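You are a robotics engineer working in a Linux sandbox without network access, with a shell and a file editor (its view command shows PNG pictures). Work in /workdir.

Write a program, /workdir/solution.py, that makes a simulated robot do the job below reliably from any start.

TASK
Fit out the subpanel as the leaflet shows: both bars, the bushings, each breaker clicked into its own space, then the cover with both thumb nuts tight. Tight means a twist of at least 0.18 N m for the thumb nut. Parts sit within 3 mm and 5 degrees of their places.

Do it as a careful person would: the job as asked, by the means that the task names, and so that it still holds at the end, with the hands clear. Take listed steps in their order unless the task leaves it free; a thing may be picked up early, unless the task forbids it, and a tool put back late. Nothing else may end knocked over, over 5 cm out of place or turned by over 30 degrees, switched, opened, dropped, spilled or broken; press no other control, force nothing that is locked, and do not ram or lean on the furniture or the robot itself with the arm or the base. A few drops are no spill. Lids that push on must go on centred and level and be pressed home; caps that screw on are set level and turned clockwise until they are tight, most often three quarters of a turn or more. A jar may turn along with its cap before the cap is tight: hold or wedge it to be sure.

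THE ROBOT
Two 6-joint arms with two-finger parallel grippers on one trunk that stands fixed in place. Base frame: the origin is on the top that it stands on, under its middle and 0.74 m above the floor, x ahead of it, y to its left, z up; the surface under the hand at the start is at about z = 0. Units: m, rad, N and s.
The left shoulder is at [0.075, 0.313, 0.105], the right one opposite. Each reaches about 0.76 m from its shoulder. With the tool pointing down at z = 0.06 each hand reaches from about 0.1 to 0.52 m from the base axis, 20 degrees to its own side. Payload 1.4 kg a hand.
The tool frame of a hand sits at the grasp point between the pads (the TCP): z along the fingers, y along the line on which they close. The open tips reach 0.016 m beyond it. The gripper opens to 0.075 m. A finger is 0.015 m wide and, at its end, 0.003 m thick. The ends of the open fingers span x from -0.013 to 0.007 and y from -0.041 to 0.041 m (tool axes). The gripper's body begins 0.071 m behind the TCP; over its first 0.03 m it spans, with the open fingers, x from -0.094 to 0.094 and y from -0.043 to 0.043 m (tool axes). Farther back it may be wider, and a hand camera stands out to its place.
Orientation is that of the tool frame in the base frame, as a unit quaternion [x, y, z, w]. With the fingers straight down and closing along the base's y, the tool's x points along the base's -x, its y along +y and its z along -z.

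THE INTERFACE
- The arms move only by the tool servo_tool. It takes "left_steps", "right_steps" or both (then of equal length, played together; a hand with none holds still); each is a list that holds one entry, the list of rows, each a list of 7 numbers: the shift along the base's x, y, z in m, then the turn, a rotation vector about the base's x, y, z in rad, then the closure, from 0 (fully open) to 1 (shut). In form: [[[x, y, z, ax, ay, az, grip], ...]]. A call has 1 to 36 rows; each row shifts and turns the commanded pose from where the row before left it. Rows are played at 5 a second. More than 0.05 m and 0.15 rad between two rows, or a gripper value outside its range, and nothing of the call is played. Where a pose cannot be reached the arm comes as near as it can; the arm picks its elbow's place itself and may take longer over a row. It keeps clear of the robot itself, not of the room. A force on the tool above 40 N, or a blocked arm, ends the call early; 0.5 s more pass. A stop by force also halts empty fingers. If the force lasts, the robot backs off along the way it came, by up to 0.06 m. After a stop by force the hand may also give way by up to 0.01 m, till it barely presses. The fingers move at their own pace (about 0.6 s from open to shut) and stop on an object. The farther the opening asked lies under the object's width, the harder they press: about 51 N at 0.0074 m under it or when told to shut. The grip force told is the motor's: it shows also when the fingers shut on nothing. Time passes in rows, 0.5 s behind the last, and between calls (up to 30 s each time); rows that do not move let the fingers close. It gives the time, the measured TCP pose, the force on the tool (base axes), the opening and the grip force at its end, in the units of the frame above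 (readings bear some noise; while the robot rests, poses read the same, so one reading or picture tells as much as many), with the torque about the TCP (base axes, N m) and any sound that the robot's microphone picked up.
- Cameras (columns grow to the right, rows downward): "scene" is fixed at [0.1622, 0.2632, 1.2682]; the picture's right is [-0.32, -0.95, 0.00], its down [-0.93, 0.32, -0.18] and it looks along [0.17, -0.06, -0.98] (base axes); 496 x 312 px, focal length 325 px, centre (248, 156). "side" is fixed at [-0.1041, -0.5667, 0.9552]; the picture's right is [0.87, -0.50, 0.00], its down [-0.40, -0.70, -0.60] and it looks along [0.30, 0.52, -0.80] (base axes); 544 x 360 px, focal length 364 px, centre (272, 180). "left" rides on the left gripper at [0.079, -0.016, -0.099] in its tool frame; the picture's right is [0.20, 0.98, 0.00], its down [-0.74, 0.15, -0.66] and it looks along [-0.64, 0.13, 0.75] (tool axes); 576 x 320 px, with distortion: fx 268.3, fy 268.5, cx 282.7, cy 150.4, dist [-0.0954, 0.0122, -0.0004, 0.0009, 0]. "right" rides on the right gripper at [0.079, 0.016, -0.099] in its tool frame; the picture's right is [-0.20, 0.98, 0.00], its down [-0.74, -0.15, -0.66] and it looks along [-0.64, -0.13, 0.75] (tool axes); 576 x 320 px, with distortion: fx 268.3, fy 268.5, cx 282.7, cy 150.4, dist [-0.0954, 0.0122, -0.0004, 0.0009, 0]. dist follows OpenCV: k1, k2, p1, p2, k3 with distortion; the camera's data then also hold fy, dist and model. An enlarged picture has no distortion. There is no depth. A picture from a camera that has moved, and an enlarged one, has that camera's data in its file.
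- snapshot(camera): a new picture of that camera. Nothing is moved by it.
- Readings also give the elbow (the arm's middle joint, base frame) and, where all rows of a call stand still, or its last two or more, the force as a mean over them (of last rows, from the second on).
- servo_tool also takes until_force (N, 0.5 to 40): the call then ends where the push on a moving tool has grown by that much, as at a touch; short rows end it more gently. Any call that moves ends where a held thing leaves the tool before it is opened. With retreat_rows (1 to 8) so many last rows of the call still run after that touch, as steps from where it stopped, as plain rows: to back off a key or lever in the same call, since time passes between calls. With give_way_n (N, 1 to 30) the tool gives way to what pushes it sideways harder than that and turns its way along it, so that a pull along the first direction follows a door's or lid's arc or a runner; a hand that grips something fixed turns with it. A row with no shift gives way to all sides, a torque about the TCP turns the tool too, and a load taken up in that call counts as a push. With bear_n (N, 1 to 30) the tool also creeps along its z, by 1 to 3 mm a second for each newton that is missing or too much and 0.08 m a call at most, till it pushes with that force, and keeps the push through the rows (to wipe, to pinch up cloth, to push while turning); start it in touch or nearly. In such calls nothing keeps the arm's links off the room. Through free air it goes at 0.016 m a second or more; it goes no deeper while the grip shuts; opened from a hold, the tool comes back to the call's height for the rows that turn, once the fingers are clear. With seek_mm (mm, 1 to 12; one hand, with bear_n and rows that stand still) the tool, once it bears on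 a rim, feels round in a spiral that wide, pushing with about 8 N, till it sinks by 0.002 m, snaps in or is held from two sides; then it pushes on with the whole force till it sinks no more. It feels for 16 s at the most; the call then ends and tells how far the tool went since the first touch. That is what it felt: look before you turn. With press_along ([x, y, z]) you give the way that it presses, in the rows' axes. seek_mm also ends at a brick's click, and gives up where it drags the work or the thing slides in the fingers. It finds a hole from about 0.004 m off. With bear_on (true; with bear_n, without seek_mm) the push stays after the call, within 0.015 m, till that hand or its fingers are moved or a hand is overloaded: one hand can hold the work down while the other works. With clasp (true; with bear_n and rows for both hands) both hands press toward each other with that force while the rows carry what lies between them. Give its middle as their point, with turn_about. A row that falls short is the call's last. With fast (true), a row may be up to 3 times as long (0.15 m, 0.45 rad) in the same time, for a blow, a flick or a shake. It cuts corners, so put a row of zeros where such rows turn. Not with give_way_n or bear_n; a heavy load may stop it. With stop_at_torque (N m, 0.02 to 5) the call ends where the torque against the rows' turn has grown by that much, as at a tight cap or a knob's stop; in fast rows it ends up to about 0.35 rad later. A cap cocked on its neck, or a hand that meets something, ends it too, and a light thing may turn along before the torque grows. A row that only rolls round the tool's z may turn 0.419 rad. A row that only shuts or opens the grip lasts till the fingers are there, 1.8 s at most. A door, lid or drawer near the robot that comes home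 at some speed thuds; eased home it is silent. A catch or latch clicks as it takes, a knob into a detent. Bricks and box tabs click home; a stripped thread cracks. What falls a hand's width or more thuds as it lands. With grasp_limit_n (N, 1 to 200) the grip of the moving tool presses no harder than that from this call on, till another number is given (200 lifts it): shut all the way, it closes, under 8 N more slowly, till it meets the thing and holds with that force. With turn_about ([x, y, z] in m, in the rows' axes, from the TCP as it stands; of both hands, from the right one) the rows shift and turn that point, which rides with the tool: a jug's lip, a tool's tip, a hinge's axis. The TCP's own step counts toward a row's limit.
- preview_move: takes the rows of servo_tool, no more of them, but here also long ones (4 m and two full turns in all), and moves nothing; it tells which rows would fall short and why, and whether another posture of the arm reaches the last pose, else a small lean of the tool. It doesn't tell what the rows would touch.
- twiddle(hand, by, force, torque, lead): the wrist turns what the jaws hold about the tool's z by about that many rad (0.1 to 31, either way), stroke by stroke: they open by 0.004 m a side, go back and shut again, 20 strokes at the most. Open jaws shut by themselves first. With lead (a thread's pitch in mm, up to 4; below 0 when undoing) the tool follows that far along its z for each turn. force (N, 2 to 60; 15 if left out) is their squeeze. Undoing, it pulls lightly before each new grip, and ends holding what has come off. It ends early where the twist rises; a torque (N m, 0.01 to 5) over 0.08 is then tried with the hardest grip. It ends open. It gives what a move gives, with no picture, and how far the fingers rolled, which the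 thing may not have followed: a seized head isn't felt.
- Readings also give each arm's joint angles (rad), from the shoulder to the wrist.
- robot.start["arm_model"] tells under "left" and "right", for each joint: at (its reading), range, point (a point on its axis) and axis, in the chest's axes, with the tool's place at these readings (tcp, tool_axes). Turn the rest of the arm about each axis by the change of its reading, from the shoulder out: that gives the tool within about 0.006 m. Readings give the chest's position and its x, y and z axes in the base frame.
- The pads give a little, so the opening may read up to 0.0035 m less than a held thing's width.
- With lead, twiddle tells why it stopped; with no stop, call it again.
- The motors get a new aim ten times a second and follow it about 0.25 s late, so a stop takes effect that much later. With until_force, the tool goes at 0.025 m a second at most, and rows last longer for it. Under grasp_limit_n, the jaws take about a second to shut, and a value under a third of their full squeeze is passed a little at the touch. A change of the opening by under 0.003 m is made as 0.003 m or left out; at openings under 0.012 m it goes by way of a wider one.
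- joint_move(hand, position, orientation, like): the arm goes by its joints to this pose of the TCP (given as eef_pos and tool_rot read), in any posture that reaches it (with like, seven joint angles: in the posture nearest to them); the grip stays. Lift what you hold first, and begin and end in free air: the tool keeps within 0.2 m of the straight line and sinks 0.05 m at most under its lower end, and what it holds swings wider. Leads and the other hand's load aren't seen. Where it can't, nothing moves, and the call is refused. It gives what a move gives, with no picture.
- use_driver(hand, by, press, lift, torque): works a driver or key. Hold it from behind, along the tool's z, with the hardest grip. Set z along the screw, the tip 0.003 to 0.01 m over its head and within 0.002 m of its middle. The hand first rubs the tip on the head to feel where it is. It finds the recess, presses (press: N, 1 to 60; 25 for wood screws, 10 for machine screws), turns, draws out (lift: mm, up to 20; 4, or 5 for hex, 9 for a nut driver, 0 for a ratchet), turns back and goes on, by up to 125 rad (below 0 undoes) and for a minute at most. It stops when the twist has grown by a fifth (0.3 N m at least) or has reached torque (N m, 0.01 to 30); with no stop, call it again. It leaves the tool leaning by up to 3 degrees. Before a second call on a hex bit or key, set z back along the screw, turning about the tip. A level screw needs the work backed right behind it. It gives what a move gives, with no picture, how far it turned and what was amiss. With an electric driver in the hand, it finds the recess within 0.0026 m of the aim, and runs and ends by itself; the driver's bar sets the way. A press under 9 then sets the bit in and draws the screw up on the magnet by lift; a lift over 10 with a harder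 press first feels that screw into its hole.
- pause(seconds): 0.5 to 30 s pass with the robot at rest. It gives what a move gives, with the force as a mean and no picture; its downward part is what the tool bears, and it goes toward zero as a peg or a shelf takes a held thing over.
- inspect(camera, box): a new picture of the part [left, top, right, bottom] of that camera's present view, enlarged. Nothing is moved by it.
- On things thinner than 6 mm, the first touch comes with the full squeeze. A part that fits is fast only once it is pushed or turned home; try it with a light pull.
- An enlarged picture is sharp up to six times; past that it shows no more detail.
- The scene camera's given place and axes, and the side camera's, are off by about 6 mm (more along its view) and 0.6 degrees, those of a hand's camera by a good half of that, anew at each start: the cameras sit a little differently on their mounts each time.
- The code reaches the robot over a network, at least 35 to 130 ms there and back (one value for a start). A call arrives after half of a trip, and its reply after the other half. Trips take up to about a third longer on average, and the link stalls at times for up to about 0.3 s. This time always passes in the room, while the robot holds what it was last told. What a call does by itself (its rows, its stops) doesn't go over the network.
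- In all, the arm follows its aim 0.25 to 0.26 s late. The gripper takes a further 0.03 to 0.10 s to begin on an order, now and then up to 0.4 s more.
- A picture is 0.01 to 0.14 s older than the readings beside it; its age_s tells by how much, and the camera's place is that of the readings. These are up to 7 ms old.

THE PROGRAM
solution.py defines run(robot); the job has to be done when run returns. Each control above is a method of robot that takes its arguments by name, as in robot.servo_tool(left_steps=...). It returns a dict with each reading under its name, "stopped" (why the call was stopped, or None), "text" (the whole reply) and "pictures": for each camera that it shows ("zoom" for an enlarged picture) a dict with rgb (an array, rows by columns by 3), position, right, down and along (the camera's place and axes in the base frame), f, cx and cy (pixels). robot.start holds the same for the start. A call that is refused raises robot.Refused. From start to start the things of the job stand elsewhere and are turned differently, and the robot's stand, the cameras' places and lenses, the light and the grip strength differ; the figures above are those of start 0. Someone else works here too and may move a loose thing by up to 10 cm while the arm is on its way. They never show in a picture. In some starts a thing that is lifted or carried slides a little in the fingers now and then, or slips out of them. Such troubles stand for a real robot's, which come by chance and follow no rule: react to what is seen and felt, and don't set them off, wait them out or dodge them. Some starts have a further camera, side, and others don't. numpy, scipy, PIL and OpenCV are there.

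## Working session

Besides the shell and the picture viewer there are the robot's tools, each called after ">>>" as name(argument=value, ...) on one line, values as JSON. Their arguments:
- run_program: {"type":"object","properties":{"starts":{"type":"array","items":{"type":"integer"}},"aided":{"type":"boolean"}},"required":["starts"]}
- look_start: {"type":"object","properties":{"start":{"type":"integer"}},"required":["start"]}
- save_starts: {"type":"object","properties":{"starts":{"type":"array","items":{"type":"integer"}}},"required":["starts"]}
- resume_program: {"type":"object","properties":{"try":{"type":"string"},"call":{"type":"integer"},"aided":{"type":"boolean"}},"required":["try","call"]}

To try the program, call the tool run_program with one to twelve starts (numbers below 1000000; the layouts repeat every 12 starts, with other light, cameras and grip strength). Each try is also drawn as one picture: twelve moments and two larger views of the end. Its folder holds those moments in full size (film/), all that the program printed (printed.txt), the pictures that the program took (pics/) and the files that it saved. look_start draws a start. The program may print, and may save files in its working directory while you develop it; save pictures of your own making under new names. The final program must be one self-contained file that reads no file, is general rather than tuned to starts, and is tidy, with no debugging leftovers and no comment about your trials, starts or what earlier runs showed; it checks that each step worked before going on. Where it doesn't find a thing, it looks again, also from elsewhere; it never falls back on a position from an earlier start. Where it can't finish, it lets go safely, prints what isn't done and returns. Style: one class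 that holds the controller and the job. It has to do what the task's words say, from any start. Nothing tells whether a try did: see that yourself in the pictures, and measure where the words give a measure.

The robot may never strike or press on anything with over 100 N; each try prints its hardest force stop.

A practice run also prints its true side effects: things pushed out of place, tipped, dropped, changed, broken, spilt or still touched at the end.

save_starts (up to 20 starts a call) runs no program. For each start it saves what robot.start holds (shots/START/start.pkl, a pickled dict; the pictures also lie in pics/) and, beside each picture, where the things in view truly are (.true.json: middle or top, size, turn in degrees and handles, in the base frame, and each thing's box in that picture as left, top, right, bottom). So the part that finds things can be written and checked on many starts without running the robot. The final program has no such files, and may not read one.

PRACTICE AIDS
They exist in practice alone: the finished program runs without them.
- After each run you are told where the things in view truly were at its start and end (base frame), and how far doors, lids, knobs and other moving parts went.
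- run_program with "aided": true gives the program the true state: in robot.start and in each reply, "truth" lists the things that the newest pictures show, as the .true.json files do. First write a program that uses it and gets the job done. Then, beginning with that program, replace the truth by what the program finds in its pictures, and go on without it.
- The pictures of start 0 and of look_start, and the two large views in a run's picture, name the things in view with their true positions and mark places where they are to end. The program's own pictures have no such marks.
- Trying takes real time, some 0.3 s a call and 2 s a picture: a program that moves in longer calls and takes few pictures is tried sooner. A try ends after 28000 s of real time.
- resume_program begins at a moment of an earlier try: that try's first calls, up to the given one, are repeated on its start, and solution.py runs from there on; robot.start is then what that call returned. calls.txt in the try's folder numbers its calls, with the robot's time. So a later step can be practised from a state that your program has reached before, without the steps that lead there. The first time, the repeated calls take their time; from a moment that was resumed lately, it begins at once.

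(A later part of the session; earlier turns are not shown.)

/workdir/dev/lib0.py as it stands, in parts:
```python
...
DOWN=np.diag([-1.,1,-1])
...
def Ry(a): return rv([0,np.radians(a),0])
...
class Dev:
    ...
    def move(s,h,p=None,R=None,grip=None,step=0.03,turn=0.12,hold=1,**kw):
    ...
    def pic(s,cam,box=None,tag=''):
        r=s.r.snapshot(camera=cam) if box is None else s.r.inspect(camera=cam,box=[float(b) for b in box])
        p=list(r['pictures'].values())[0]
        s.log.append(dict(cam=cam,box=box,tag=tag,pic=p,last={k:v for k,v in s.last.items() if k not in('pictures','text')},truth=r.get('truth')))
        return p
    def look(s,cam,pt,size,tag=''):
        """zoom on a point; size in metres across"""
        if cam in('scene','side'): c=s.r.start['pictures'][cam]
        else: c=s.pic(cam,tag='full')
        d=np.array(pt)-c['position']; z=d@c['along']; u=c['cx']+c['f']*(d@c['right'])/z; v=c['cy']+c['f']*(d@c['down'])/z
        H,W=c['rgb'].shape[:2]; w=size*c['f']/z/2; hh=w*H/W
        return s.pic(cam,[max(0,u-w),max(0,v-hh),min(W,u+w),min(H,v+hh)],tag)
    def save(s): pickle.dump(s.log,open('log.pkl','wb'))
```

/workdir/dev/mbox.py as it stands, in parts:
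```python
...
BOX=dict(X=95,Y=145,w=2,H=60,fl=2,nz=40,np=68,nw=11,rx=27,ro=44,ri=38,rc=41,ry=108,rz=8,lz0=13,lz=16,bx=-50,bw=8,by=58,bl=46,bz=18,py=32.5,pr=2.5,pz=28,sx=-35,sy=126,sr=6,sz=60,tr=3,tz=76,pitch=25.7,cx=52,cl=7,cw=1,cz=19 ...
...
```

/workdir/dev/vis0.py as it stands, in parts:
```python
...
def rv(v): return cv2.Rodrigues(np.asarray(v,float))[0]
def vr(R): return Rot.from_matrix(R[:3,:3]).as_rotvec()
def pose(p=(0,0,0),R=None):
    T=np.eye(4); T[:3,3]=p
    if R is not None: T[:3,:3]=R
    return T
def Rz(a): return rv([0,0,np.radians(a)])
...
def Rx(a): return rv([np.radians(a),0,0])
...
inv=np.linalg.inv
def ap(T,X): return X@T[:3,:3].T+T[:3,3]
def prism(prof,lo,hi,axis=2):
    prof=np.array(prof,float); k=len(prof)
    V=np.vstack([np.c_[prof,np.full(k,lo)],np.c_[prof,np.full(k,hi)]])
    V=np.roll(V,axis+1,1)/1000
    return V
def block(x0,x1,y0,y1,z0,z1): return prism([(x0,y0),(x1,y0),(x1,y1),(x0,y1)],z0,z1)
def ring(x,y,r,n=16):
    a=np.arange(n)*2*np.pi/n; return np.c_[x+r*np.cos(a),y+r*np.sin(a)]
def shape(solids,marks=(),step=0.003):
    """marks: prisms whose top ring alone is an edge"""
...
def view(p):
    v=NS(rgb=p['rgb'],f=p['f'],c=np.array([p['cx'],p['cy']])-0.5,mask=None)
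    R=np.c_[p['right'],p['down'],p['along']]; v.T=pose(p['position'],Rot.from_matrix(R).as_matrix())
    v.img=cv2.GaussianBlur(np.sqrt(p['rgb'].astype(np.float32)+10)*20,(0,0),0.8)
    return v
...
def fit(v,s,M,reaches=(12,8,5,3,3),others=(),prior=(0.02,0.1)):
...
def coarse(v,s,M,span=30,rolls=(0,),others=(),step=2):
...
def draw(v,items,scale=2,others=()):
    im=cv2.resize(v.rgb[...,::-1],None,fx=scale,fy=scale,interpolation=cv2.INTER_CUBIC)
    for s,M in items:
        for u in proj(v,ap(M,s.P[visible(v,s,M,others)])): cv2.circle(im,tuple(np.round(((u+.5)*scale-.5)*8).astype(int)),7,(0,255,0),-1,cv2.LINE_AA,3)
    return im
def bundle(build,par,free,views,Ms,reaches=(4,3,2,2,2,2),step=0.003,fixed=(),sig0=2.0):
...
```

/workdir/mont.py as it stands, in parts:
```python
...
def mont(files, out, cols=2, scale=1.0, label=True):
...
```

View /workdir/v/a.png

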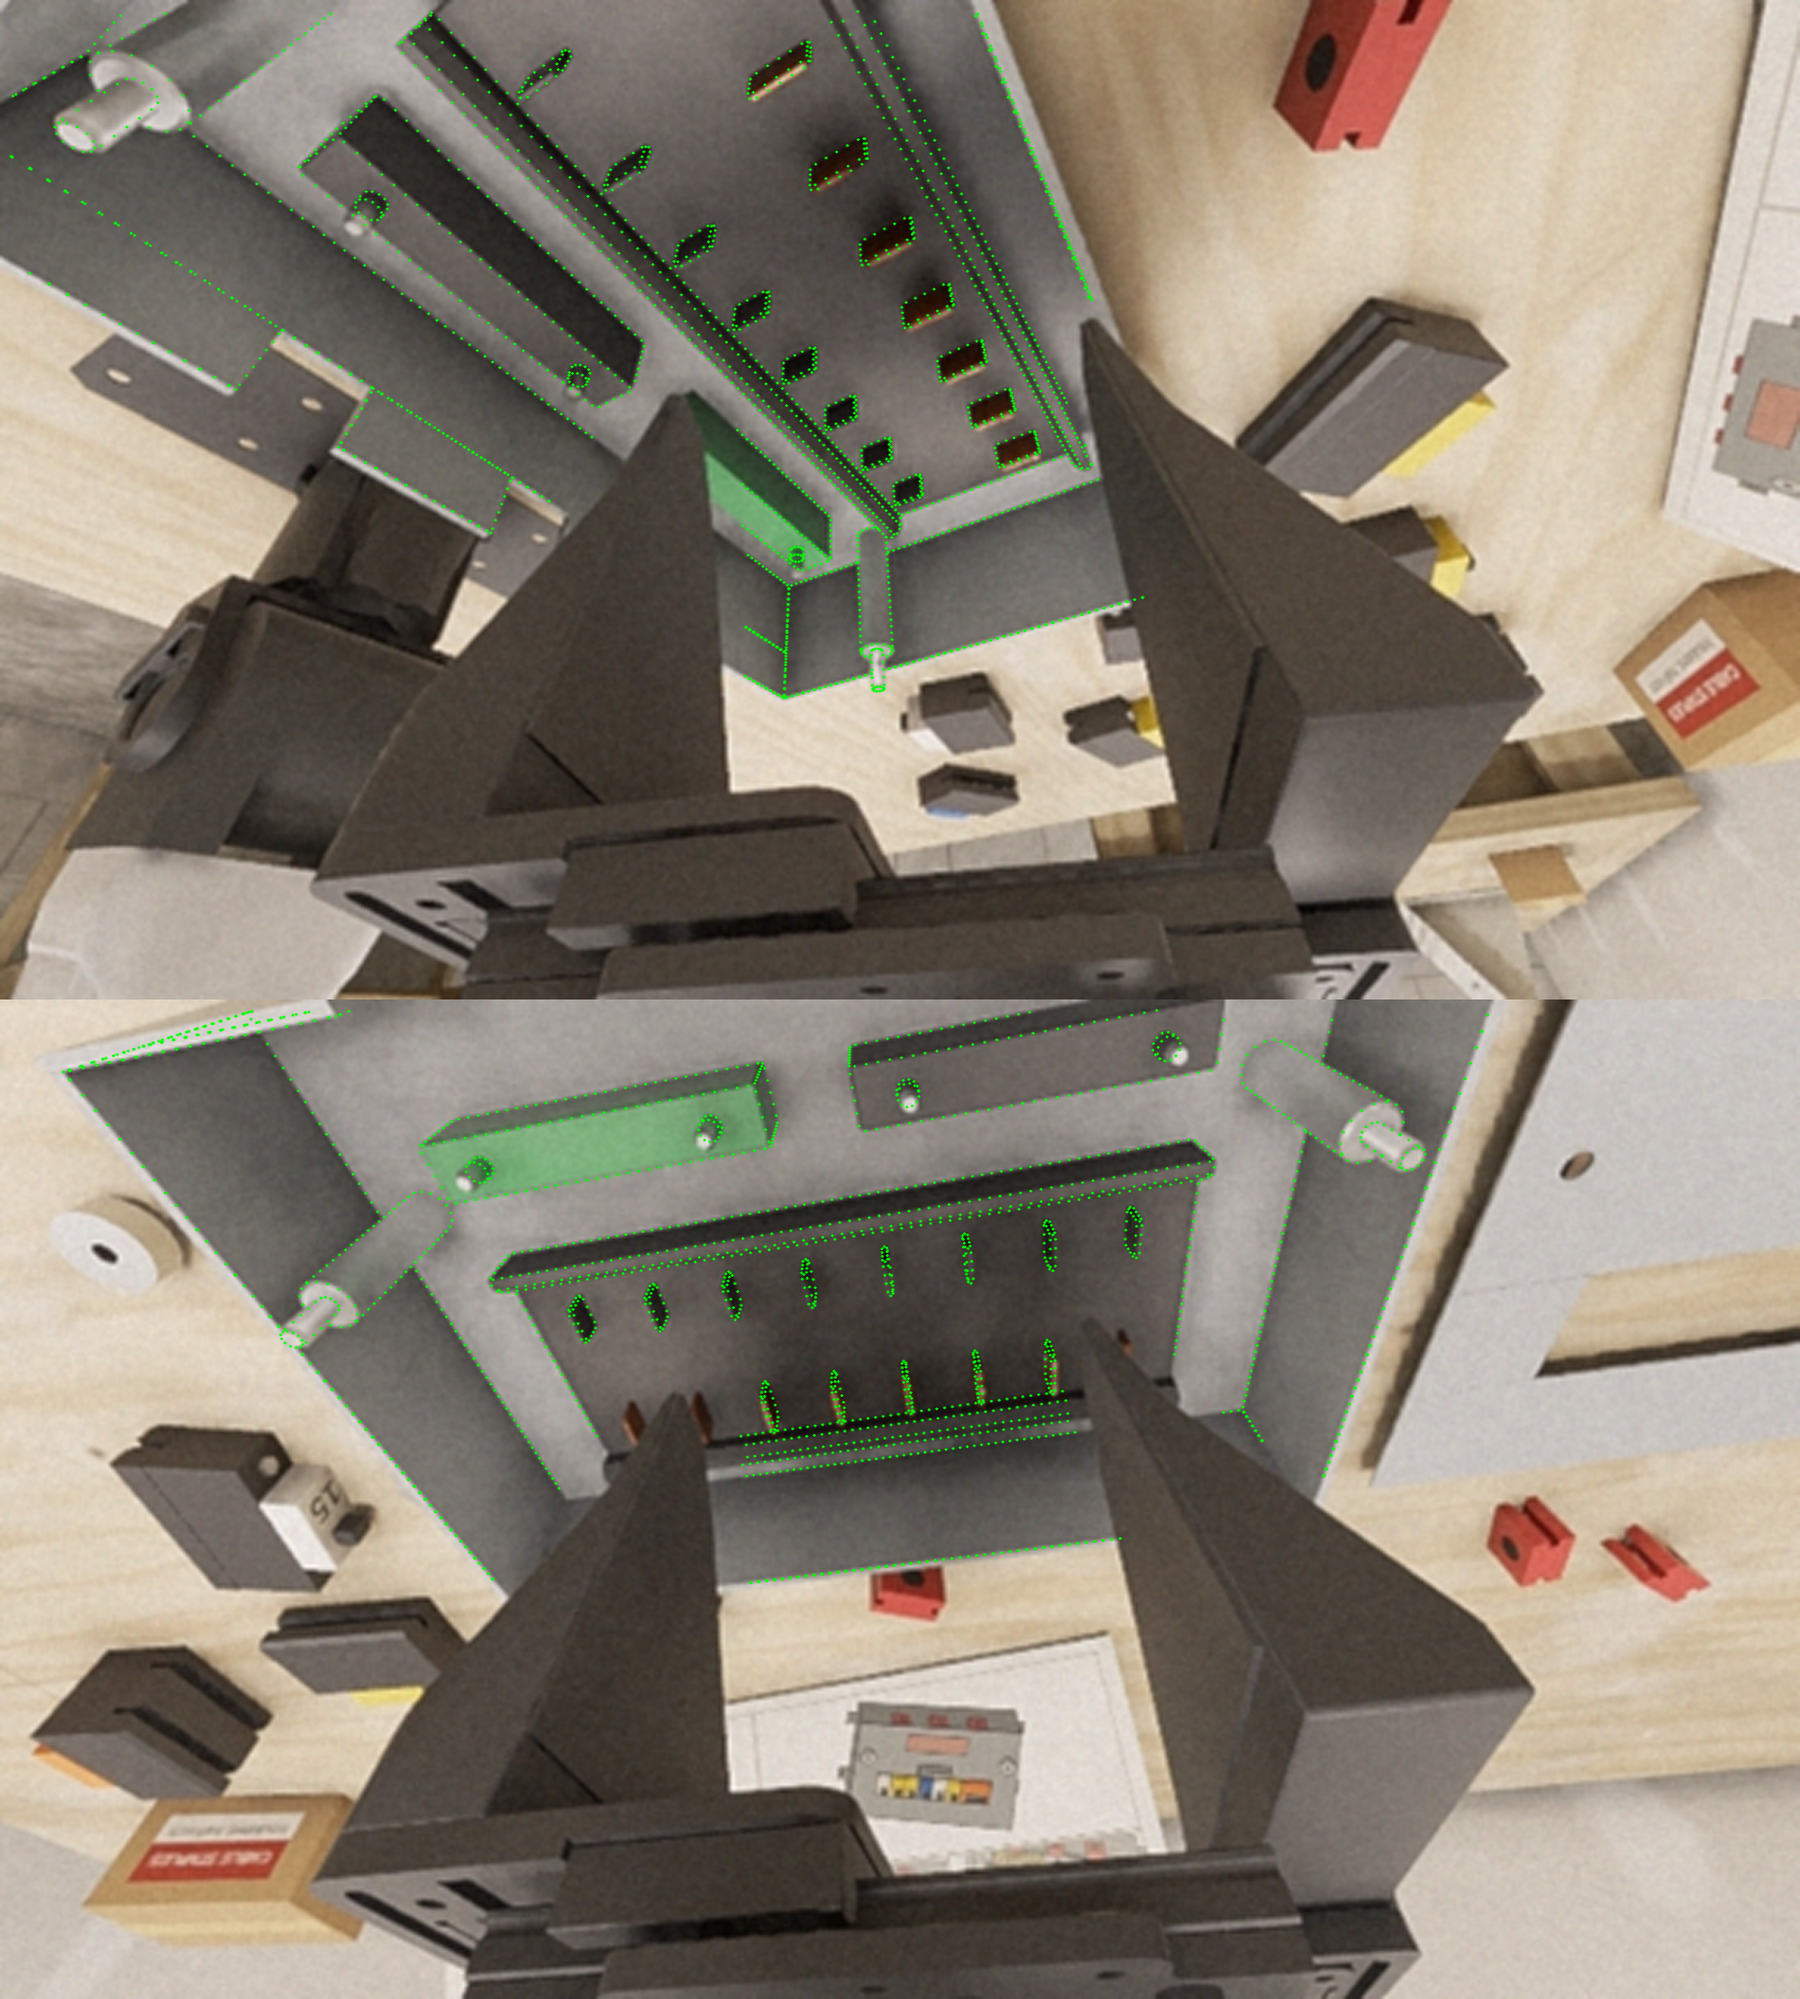

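```bash
cd /workdir/dev; cat > kin0.py <<'EOF'
from vis0 import *
IDX=[0,1,3,4,5,6]
def arm(m):
    a=NS(at=np.array(m['at'])[IDX],rng=np.array(m['range'])[IDX],pt=np.array(m['point'])[IDX]+[0,0,.105],ax=np.array(m['axis'])[IDX])
    a.ax/=np.linalg.norm(a.ax,axis=1)[:,None]
    a.T0=pose(np.array(m['tcp'])+[0,0,.105],Rot.from_matrix(np.array(m['tool_axes']).T).as_matrix()); return a
def fk(a,q,full=False):
    T=np.eye(4); P=[];A=[]
    for i in range(6):
        P.append(ap(T,a.pt[i])); A.append(T[:3,:3]@a.ax[i])
        R=rv(a.ax[i]*(q[i]-a.at[i])); T=T@pose(a.pt[i]-R@a.pt[i],R)
    return (T@a.T0,np.array(P),np.array(A)) if full else T@a.T0
def ik(a,T,q):
    q=np.array(q,float)
    for it in range(40):
        C,P,A=fk(a,q,True); e=np.r_[T[:3,3]-C[:3,3],0.2*vr(T@inv(C))]
        if np.linalg.norm(e)<1e-5: break
        J=np.r_[np.cross(A,C[:3,3]-P).T,0.2*A.T]; d=np.linalg.solve(J.T@J+1e-5*np.eye(6),J.T@e); q+=d*min(1,0.4/abs(d).max())
    return q,np.linalg.norm(e)
def margin(a,q): return np.minimum(q-a.rng[:,0],a.rng[:,1]-q).min()
EOF
cat > mbox3.py <<'EOF'
from mbox import *
from kin0 import *
from scipy.optimize import least_squares
par,V,Ms=pickle.load(open('/tmp/b2.pkl','rb'))
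k=142/145; par={a:b*k for a,b in par.items()}; par.update(w=3,Y=145,X=95,pz=33,fl=3,tr=3,pr=2.5)
for M in Ms: M[:3,3]*=k; M[:3,3]-=M[:3,2]*0.001
for a in('H','nz','rz','lz0','lz','bz','sz','tz','cz','dz'): par[a]+=1
free=[k for k in BOX if k not in('Y','fl','w')]
par,Ms=bundle(box,par,free,V,Ms,reaches=(2,2,1.5,1.5,1.5,1.5))
pickle.dump((par,V,Ms),open('/tmp/b3.pkl','wb')); print((V[17].T@Ms[17])[:3,3],(V[18].T@Ms[18])[:3,3])
st=pickle.load(open('/workdir/shots/2/start.pkl','rb')); a=arm(st['arm_model']['right'])
L=pickle.load(open('/workdir/runs/004_start14/log.pkl','rb'))
for l in L[:17:3]:
    q=np.array(l['last']['right_joint angles'])[IDX]; T=fk(a,q); print((T[:3,3]-l['last']['right_eef_pos'])*1000,np.degrees(vr(T[:3,:3]@Rot.from_quat(l['last']['right_tool_rot']).as_matrix().T)))
T,P,A=fk(a,[0,0,np.pi/2,np.pi/2,np.pi/2,0],True); print(T,P,A,sep='\n')
a=arm(st['arm_model']['left']);T,P,A=fk(a,[0,0,np.pi/2,np.pi/2,np.pi/2,0],True); print(T,P,A,sep='\n')
for h in('left','right'):
  for s in (0,5):
    st=pickle.load(open(f'/workdir/shots/{s}/start.pkl','rb')); print(h,(inv(arm(st['arm_model'][h]).T0)@view(st['pictures'][h]).T)[:3].ravel())
EOF
python3 mbox3.py
```

```text
X=94.93(0.03) H=61.18(0.05) nz=39.26(0.15) np=70.09(0.10) nw=12.07(0.06) rx=26.06(0.03) ro=44.04(0.03) ri=37.47(0.02) rc=40.45(0.03) ry=108.82(0.05) rz=11.38(0.08) lz0=17.16(0.08) lz=20.97(0.08) bx=-51.01(0.03) bw=7.79(0.03) by=58.03(0.04) bl=45.81(0.05) bz=25.41(0.10) py=32.03(0.06) pr=2.69(0.04) pz=34.19(0.23) sx=-35.01(0.05) sy=126.20(0.06) sr=6.55(0.04) sz=60.20(0.14) tr=2.92(0.05) tz=75.28(0.17) pitch=25.43(0.01) cx=48.02(0.05) cl=7.90(0.04) cw=0.78(0.02) cz=22.34(0.12) dx=2.05(0.04) dl=5.86(0.04) dw=0.84(0.03) dz=21.24(0.14)
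quality [0.79 0.77 0.81 0.85 0.79 0.77 0.79 0.8  0.6  0.79 0.8  0.84 0.84 0.86 0.77 0.76 0.78 0.71 0.86 0.67]
[ 0.245  -0.2916  0.0063] [ 0.2447 -0.2917  0.0068]
[-0.4012 -0.0352 -0.5371] [-0.0747  0.1533  0.0047]
[ 0.0302  0.2406 -0.3716] [ 0.023   0.0676 -0.0514]
[ 0.2463  0.0896 -0.1738] [ 0.0594 -0.0704 -0.1752]
[0.3311 0.1089 0.175 ] [ 0.0657 -0.0154  0.0187]
[-0.3566  0.0939 -0.338 ] [-0.1004  0.1214  0.0172]
[-0.0282 -0.0979  0.0845] [-0.033   0.0448 -0.052 ]
[[-1.     -0.0001  0.0001  0.281 ]
 [-0.0001  1.      0.     -0.3   ]
 [-0.0001  0.     -1.      0.1887]
 [ 0.      0.      0.      1.    ]]
[[ 0.06   -0.3     0.0641]
 [ 0.08   -0.3     0.105 ]
 [ 0.08   -0.3     0.369 ]
 [ 0.325  -0.3     0.4291]
 [ 0.3645 -0.3     0.3551]
 [ 0.325  -0.3     0.3198]]
[[ 0.      0.      1.    ]
 [-0.      1.      0.    ]
 [-0.      1.     -0.    ]
 [-0.      1.     -0.    ]
 [-1.     -0.      0.    ]
 [ 0.0001  0.     -1.    ]]
[[-1.      0.     -0.0002  0.2809]
 [ 0.      1.      0.      0.3001]
 [ 0.0002  0.     -1.      0.1888]
 [ 0.      0.      0.      1.    ]]
[[0.06   0.3    0.0641]
 [0.08   0.3    0.105 ]
 [0.08   0.2999 0.3691]
 [0.325  0.3    0.429 ]
 [0.3645 0.3001 0.355 ]
 [0.325  0.3    0.3197]]
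[[ 0.      0.     -1.    ]
 [-0.0001  1.      0.    ]
 [-0.0001  1.     -0.    ]
 [-0.0001  1.     -0.    ]
 [ 1.      0.0001 -0.0001]
 [ 0.0001 -0.0001  1.    ]]
left [ 0.2034 -0.7383 -0.6431  0.0795  0.9791  0.1539  0.133  -0.0161  0.0008 -0.6567  0.7542 -0.0995]
left [ 0.202  -0.7388 -0.6429  0.0785  0.9794  0.151   0.1342 -0.0162 -0.002  -0.6567  0.7541 -0.0993]
right [-0.2025 -0.7387 -0.643   0.079   0.9793 -0.1525 -0.1333  0.0164  0.0004 -0.6566  0.7542 -0.0999]
right [-0.2037 -0.7386 -0.6427  0.0788  0.979  -0.1549 -0.1323  0.0164 -0.0019 -0.6561  0.7546 -0.1003]
```

```bash
cd /workdir/dev; cat > mparts.py <<'EOF'
from vis0 import *
import sys; sys.path.insert(0,'/workdir'); import mont
def brk(p):
    p=NS(**p); S=[block(-p.L,p.L,-p.W,p.W,p.seam,p.H),block(p.cx-p.cl,p.cx+p.cl,-p.cw,p.cw,p.H,p.cz),block(p.tx-p.tl,p.tx+p.tl,-p.tw,p.tw,p.cz,p.tz)]
    for s in(-1,1): S+=[prism([(s*p.g1,0),(s*(p.W-p.ch),0),(s*p.W,p.chz),(s*p.W,p.seam),(s*p.g,p.seam),(s*p.g,p.gz)],-p.L,p.L,0)]
    return S,[]
BRK=dict(L=37,W=12.4,seam=13,H=46,cx=0,cl=20,cw=12,cz=61,tx=7,tl=4,tw=4,tz=69,g=1.5,g1=3.5,gz=4,ch=2,chz=4)
def bush(p):
    p=NS(**p); S=[block(-p.c,p.c,-p.g,p.g,p.cz,p.H)]
    for s in(-1,1): S+=[prism([(s*p.g1,0),(s*p.W,0),(s*p.W,p.H),(s*p.g,p.H),(s*p.g,p.gz)],-p.L,p.L,0)]
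    return S,[prism(ring(p.dz,0,p.dr),0,s*p.W,1) for s in(-1,1)]
BUSH=dict(L=16,W=8,H=26,c=11.5,g=2,g1=4,gz=4,cz=6,dz=15,dr=6)
def bar(p):
    p=NS(**p); return [block(-p.L,p.L,-p.W,p.W,0,p.H)]+[prism(ring(k*p.sp,0,p.sr,12),p.H,p.sz) for k in range(-2,3)],[prism(ring(s*p.hy,0,p.hr,12),0,p.H) for s in(-1,1)]
BAR=dict(L=45,W=7,H=13,sp=10,sr=2.7,sz=15,hy=32,hr=3.2)
def nut(p):
    p=NS(**p); return [prism(ring(0,0,p.R,32),0,p.H)],[prism(ring(0,0,p.r,16),0,p.H)]
NUT=dict(R=12.5,H=15,r=3.2)
if __name__=='__main__':
    L=[l for l in pickle.load(open('/workdir/runs/005_start14/log.pkl','rb')) if l['tag']!='full']
    ims=[]
    def go(build,par,idx,hyps,fixed,show):
        s=shape(*build(par),step=0.0015); V=[];Ms=[]
        for k in idx:
            v=view(L[k]['pic']); v2=NS(**vars(v)); v2.img=cv2.resize(v.img,None,fx=.5,fy=.5,interpolation=cv2.INTER_AREA); v2.f=v.f/2; v2.c=(v.c+.5)/2-.5; res=[]
            for T in hyps(k):
                M=coarse(v2,s,inv(v.T)@T,70,(-4,0,4)); M,q,n=fit(v2,s,M,(10,6,4)); M,q,n=fit(v,s,M,(6,4,3,3)); res.append((q,M))
            q,M=max(res,key=lambda r:r[0]); V.append(v); Ms.append(M)
        par,Ms=bundle(build,par,[k for k in par if k not in fixed],V,Ms,reaches=(8,6,5,4,3,3,2,2),step=0.0015)
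        s=shape(*build(par),step=0.0015); ims.extend(draw(V[i],[(s,Ms[i])],1.1) for i in show); print(np.array([(v.T@M)[:3,3] for v,M in zip(V,Ms)]).mean(0))
    def hb(k):
        c,y=([0.156,-0.631,0.0124],-7) if k<4 else([0.316,-0.561,0.0124],-104)
        return [pose(c,Rz(y+a)@Rx(b))@pose([0,0,-0.0345]) for a in(0,90,180,270) for b in(90,-90)]
    go(brk,BRK,range(8),hb,['L'],[1,3,7])
    go(bush,BUSH,range(10,14),lambda k:[pose([0.411,-0.304,0],Rz(63))],['L'],[0,2])
    go(bar,BAR,range(14,17),lambda k:[pose([0.454,-0.141,0],Rz(82))],['L'],[2])
    mont.mont(ims,'/workdir/v/a.png',3,1)
EOF
python3 mparts.py
```

```text
W=12.24(0.06) seam=13.05(2.00) H=46.07(0.07) cx=0.11(0.03) cl=19.98(0.03) cw=12.14(0.08) cz=60.27(0.07) tx=6.68(0.05) tl=3.95(0.04) tw=5.97(0.11) tz=69.15(0.08) g=-0.35(1.25) g1=3.11(0.12) gz=4.83(1.66) ch=2.15(0.13) chz=3.09(0.33)
quality [0.56 0.81 0.77 0.81 0.64 0.7  0.8  0.74]
[ 0.2483 -0.6118  0.016 ]
W=8.02(0.01) H=25.41(0.14) c=11.55(0.03) g=1.95(0.01) g1=3.70(0.19) gz=3.06(0.25) cz=6.93(0.27) dz=13.80(0.11) dr=6.16(0.03)
quality [0.83 0.96 0.9  0.82]
[ 0.409  -0.3047  0.0019]
W=6.87(0.03) H=14.85(0.23) sp=10.07(0.02) sr=2.86(0.02) sz=17.62(0.27) hy=32.13(0.06) hr=3.64(0.04)
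quality [0.84 0.86 0.88]
[ 0.4508 -0.1406  0.0029]
```

View /workdir/v/a.png

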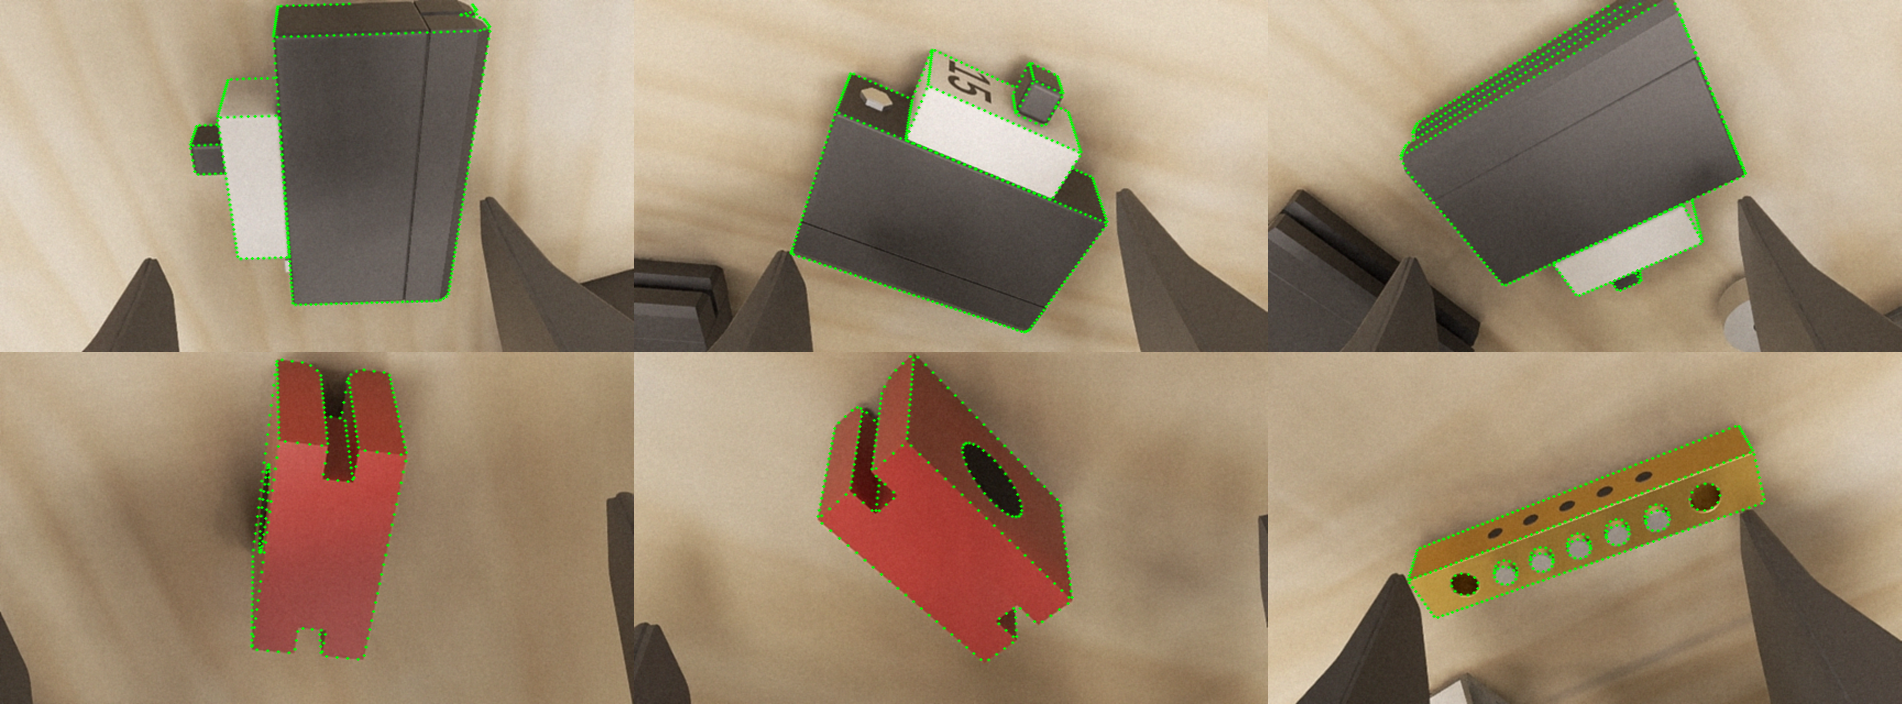

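```bash
cd /workdir; cat > solution.py <<'EOF'
import sys; sys.path.insert(0,'/workdir/dev')
from lib0 import *
import kin0
def run(robot):
    d=Dev(robot); T=robot.start['truth']
    h='left' if np.mean([t['centre'][1] for t in T if 'bushing' in t['name']])>0.1 else 'right'; o='left' if h=='right' else 'right'; sg=1 if h=='left' else -1
    a=kin0.arm(robot.start['arm_model'][h]); rng=np.random.default_rng(1); q=np.array([0,0,1.7,1.4,1.57,0])
    d.move(h,[*d.cmd[h][0][:2],0.13]); d.move(h,[0.28,0.3*sg,0.15],DOWN); d.pic(h,[0,0,576,320],'box')
    d.pic(h,[180,70,400,192],'tips')
    n=0
    while n<36:
        p=np.array([0.25,0.3*sg,0.15])+rng.uniform(-1,1,3)*[0.07,0.13,0.035]; R=Rx(rng.uniform(-35,35))@Ry(rng.uniform(-25,12))@Rz(rng.uniform(-110,110))@DOWN
        ok=True; p0,R0=d.cmd[h]; qq=q
        for t in np.linspace(0.1,1,10):
            qq,e=kin0.ik(a,kin0.pose(p0+(p-p0)*t,rv(vr(R@R0.T)*t)@R0),qq); ok&=e<1e-4 and kin0.margin(a,qq)>0.06
        cam=p+R@[0.079,0,-0.099]; al=R@[-0.45,0.13*sg,0.88]; hit=cam-al*cam[2]/al[2]
        if not ok or abs(hit[0]-0.25)>0.07 or abs(hit[1]-0.3*sg)>0.1 or np.hypot(*((p+R@[0.094,0,-0.099])[:2]-[0.06,0.3*sg]))<0.09: continue
        q=qq; n+=1; d.move(h,p,R); d.pic(h,[0,0,576,320],'box')
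        if n%3==0: d.pic(h,[180,0,410,128],'boxzoom')
    d.move(h,[0.28,0.3*sg,0.15],DOWN); d.move(h,[0.3,0.12*sg,0.15],Rz(-30*sg)@DOWN)
    for g in(0.5,1,0):
        d.move(h,grip=g,hold=4); d.pic(h,[0,0,576,320],'grip'); d.pic(h,[180,70,400,192],'tips')
    for yaw,tilt in((-30,-85),):
        for roll in(0,90,-90,45):
            d.move(h,[0.45,0.06*sg,0.3],Rz(yaw*sg)@Ry(tilt)@Rz(roll)@DOWN)
            pp,RR=d.pose(h); d.look('scene',pp-RR[:,2]*0.07,0.36,'gripper')
    d.save()
EOF
```

```text
(no output)
```

>>> run_program(starts=[0,5,9,11], aided=true)

```text
start 0: the program ran to its end; ended at 139 s after 107 calls; force stops 0; side effects: none; picture: runs/006_start0/film.png
truly, at the start (base frame, m): neutral bar middle [0.49, 0.297, 0.008], turned -96.0 degrees; ground bar middle [0.596, 0.421, 0.008], turned -112.0 degrees; cable bushing middle [0.636, 0.502, 0.013], turned 3.0 degrees; cable bushing middle [0.408, 0.335, 0.013], turned 31.0 degrees; cable bushing middle [0.435, 0.181, 0.013], turned -93.0 degrees; subpanel cover middle [0.355, 0.546, 0.021], turned -97.0 degrees; orange double breaker middle [0.419, -0.171, 0.025], turned -139.0 degrees; yellow breaker middle [0.207, -0.182, 0.012], turned 104.0 degrees; white breaker middle [0.496, 0.021, 0.012], turned 27.0 degrees; blue breaker middle [0.128, 0.049, 0.012], turned -124.0 degrees; yellow breaker middle [0.274, -0.424, 0.012], turned 107.0 degrees; yellow breaker middle [0.427, 0.043, 0.012], turned 178.0 degrees; white breaker middle [0.51, -0.285, 0.012], turned -170.0 degrees; thumb nut middle [0.098, -0.182, 0.008], turned 163.0 degrees; thumb nut middle [0.502, -0.064, 0.008], turned 101.0 degrees; cable staple carton middle [0.67, -0.35, 0.035], turned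 -99.0 degrees
truly, at the end (base frame, m): neutral bar middle [0.49, 0.297, 0.008], turned -96.0 degrees; ground bar middle [0.596, 0.421, 0.008], turned -112.0 degrees; cable bushing middle [0.636, 0.502, 0.013], turned 3.0 degrees; cable bushing middle [0.408, 0.335, 0.013], turned 31.0 degrees; cable bushing middle [0.435, 0.181, 0.013], turned -93.0 degrees; subpanel cover middle [0.355, 0.546, 0.021], turned -97.0 degrees; orange double breaker middle [0.419, -0.171, 0.025], turned -139.0 degrees; yellow breaker middle [0.207, -0.182, 0.012], turned 104.0 degrees; white breaker middle [0.496, 0.021, 0.012], turned 27.0 degrees; blue breaker middle [0.128, 0.049, 0.012], turned -124.0 degrees; yellow breaker middle [0.274, -0.424, 0.012], turned 107.0 degrees; yellow breaker middle [0.427, 0.043, 0.012], turned 178.0 degrees; white breaker middle [0.51, -0.285, 0.012], turned -170.0 degrees; thumb nut middle [0.098, -0.182, 0.008], turned 163.0 degrees; thumb nut middle [0.502, -0.064, 0.008], turned 101.0 degrees; leaflet middle [0.665, 0.065, 0.133], turned -88.0 degrees

start 5: the program ran to its end; ended at 137 s after 107 calls; force stops 0; side effects: none; picture: runs/006_start5/film.png
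truly, at the start (base frame, m): neutral bar middle [0.458, -0.16, 0.008], turned 118.0 degrees; ground bar middle [0.551, 0.065, 0.008], turned -98.0 degrees; cable bushing middle [0.444, -0.245, 0.013], turned 2.0 degrees; cable bushing middle [0.479, -0.084, 0.013], turned -41.0 degrees; cable bushing middle [0.301, -0.517, 0.013], turned -69.0 degrees; subpanel cover middle [0.407, 0.174, 0.023], turned -35.0 degrees; orange double breaker middle [0.381, -0.548, 0.025], turned -175.0 degrees; yellow breaker middle [0.482, -0.331, 0.012], turned 105.0 degrees; white breaker middle [0.503, -0.779, 0.012], turned 31.0 degrees; blue breaker middle [0.261, -0.627, 0.012], turned 36.0 degrees; yellow breaker middle [0.181, -0.86, 0.012], turned 178.0 degrees; yellow breaker middle [0.37, -0.705, 0.012], turned 163.0 degrees; white breaker middle [0.138, -0.706, 0.012], turned 132.0 degrees; thumb nut middle [0.259, -0.866, 0.008], turned -21.0 degrees; thumb nut middle [0.151, -0.524, 0.008], turned -63.0 degrees; leaflet middle [0.662, -0.437, 0.133], turned -94.0 degrees
truly, at the end (base frame, m): neutral bar middle [0.458, -0.16, 0.008], turned 118.0 degrees; ground bar middle [0.551, 0.065, 0.008], turned -98.0 degrees; cable bushing middle [0.444, -0.245, 0.013], turned 2.0 degrees; cable bushing middle [0.479, -0.084, 0.013], turned -41.0 degrees; cable bushing middle [0.301, -0.517, 0.013], turned -69.0 degrees; subpanel cover middle [0.407, 0.174, 0.023], turned -35.0 degrees; orange double breaker middle [0.381, -0.548, 0.025], turned -175.0 degrees; yellow breaker middle [0.482, -0.331, 0.012], turned 105.0 degrees; white breaker middle [0.503, -0.779, 0.012], turned 31.0 degrees; blue breaker middle [0.261, -0.627, 0.012], turned 36.0 degrees; yellow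 breaker middle [0.181, -0.86, 0.012], turned 178.0 degrees; yellow breaker middle [0.37, -0.705, 0.012], turned 163.0 degrees; white breaker middle [0.138, -0.706, 0.012], turned 132.0 degrees; thumb nut middle [0.259, -0.866, 0.008], turned -21.0 degrees; thumb nut middle [0.151, -0.524, 0.008], turned -63.0 degrees

start 9: the program ran to its end; ended at 135 s after 107 calls; force stops 0; side effects: none; picture: runs/006_start9/film.png
truly, at the start (base frame, m): neutral bar middle [0.423, 0.093, 0.008], turned -150.0 degrees; ground bar middle [0.566, 0.006, 0.008], turned 63.0 degrees; cable bushing middle [0.421, -0.019, 0.013], turned 120.0 degrees; cable bushing middle [0.411, -0.24, 0.013], turned -149.0 degrees; cable bushing middle [0.366, -0.543, 0.013], turned -82.0 degrees; subpanel cover middle [0.232, 0.108, 0.021], turned 95.0 degrees; orange double breaker middle [0.017, -0.629, 0.025], turned -112.0 degrees; yellow breaker middle [0.318, -0.729, 0.012], turned -65.0 degrees; white breaker middle [0.366, -0.62, 0.012], turned -78.0 degrees; blue breaker middle [0.26, -0.495, 0.012], turned 113.0 degrees; yellow breaker middle [0.085, -0.52, 0.012], turned 100.0 degrees; yellow breaker middle [0.434, -0.317, 0.012], turned -166.0 degrees; white breaker middle [0.403, -0.465, 0.012], turned -167.0 degrees; thumb nut middle [0.205, -0.563, 0.008], turned -155.0 degrees; thumb nut middle [0.198, -0.801, 0.008], turned 112.0 degrees; leaflet middle [0.621, -0.319, 0.133], turned -83.0 degrees
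truly, at the end (base frame, m): neutral bar middle [0.423, 0.093, 0.008], turned -150.0 degrees; ground bar middle [0.566, 0.006, 0.008], turned 63.0 degrees; cable bushing middle [0.421, -0.019, 0.013], turned 120.0 degrees; cable bushing middle [0.411, -0.24, 0.013], turned -149.0 degrees; cable bushing middle [0.366, -0.543, 0.013], turned -82.0 degrees; subpanel cover middle [0.232, 0.108, 0.021], turned 95.0 degrees; orange double breaker middle [0.017, -0.629, 0.025], turned -112.0 degrees; yellow breaker middle [0.318, -0.729, 0.012], turned -65.0 degrees; white breaker middle [0.366, -0.62, 0.012], turned -78.0 degrees; blue breaker middle [0.26, -0.495, 0.012], turned 113.0 degrees; yellow breaker middle [0.085, -0.52, 0.012], turned 100.0 degrees; yellow breaker middle [0.434, -0.317, 0.012], turned -166.0 degrees; white breaker middle [0.403, -0.465, 0.012], turned -167.0 degrees; thumb nut middle [0.205, -0.563, 0.008], turned -155.0 degrees; thumb nut middle [0.198, -0.801, 0.008], turned 112.0 degrees; leaflet middle [0.621, -0.319, 0.133], turned -83.0 degrees

start 11: the program ran to its end; ended at 133 s after 107 calls; force stops 0; side effects: none; picture: runs/006_start11/film.png
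truly, at the start (base frame, m): neutral bar middle [0.453, 0.635, 0.008], turned 100.0 degrees; ground bar middle [0.522, 0.712, 0.008], turned 67.0 degrees; cable bushing middle [0.436, 0.326, 0.013], turned -112.0 degrees; cable bushing middle [0.559, 0.577, 0.013], turned 2.0 degrees; cable bushing middle [0.446, 0.527, 0.013], turned -49.0 degrees; subpanel cover middle [0.225, 0.568, 0.023], turned -110.0 degrees; orange double breaker middle [0.425, 0.145, 0.025], turned -32.0 degrees; yellow breaker middle [0.045, -0.129, 0.012], turned -172.0 degrees; white breaker middle [0.246, -0.153, 0.012], turned 9.0 degrees; blue breaker middle [0.31, -0.193, 0.012], turned -82.0 degrees; yellow breaker middle [0.193, -0.366, 0.012], turned 71.0 degrees; yellow breaker middle [0.464, -0.079, 0.012], turned 60.0 degrees; white breaker middle [0.367, -0.356, 0.012], turned 171.0 degrees; thumb nut middle [0.307, -0.08, 0.008], turned 75.0 degrees; thumb nut middle [0.441, 0.031, 0.008], turned 74.0 degrees; cable staple carton middle [0.62, -0.3, 0.035], turned -99.0 degrees
truly, at the end (base frame, m): neutral bar middle [0.453, 0.635, 0.008], turned 100.0 degrees; ground bar middle [0.522, 0.712, 0.008], turned 67.0 degrees; cable bushing middle [0.436, 0.326, 0.013], turned -112.0 degrees; cable bushing middle [0.559, 0.577, 0.013], turned 2.0 degrees; cable bushing middle [0.446, 0.527, 0.013], turned -49.0 degrees; subpanel cover middle [0.225, 0.568, 0.023], turned -110.0 degrees; orange double breaker middle [0.425, 0.145, 0.025], turned -32.0 degrees; yellow breaker middle [0.045, -0.129, 0.012], turned -172.0 degrees; white breaker middle [0.246, -0.153, 0.012], turned 9.0 degrees; blue breaker middle [0.31, -0.193, 0.012], turned -82.0 degrees; yellow breaker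 middle [0.193, -0.366, 0.012], turned 71.0 degrees; yellow breaker middle [0.464, -0.079, 0.012], turned 60.0 degrees; white breaker middle [0.367, -0.356, 0.012], turned 171.0 degrees; thumb nut middle [0.307, -0.08, 0.008], turned 75.0 degrees; thumb nut middle [0.441, 0.031, 0.008], turned 74.0 degrees; cable staple carton middle [0.62, -0.3, 0.035], turned -99.0 degrees
```

```bash
cd /workdir; ls -la --time-style=full-iso runs/006*/solution.py runs/006*/log.pkl | cut -c 30-; python3 - <<'EOF'
import pickle,mont
ims=[]
for s in(0,5,9,11):
    L=pickle.load(open(f'runs/006_start{s}/log.pkl','rb'))
    if s in(0,11): ims+=[l['pic']['rgb'][...,::-1] for l in L if l['tag']=='gripper']
    ims+=[l['pic']['rgb'][...,::-1] for l in L if l['tag']=='tips'][:(3 if s==0 else 1)]
    if s==0: ims+=[l['pic']['rgb'][...,::-1] for l in L if l['tag']=='grip'][1:2]
mont.mont(ims,'v/a.png',3,1.1)
EOF
```

```text
0669 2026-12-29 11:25:27.455861735 +0000 runs/006_start0/log.pkl
1695 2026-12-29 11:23:32.619757036 +0000 runs/006_start0/solution.py
0765 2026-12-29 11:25:24.423861590 +0000 runs/006_start11/log.pkl
1695 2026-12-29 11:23:32.888329417 +0000 runs/006_start11/solution.py
0805 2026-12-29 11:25:24.891861612 +0000 runs/006_start5/log.pkl
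1695 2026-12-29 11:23:33.091350019 +0000 runs/006_start5/solution.py
9562 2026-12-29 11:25:22.411861494 +0000 runs/006_start9/log.pkl
1695 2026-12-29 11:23:32.759299144 +0000 runs/006_start9/solution.py
```

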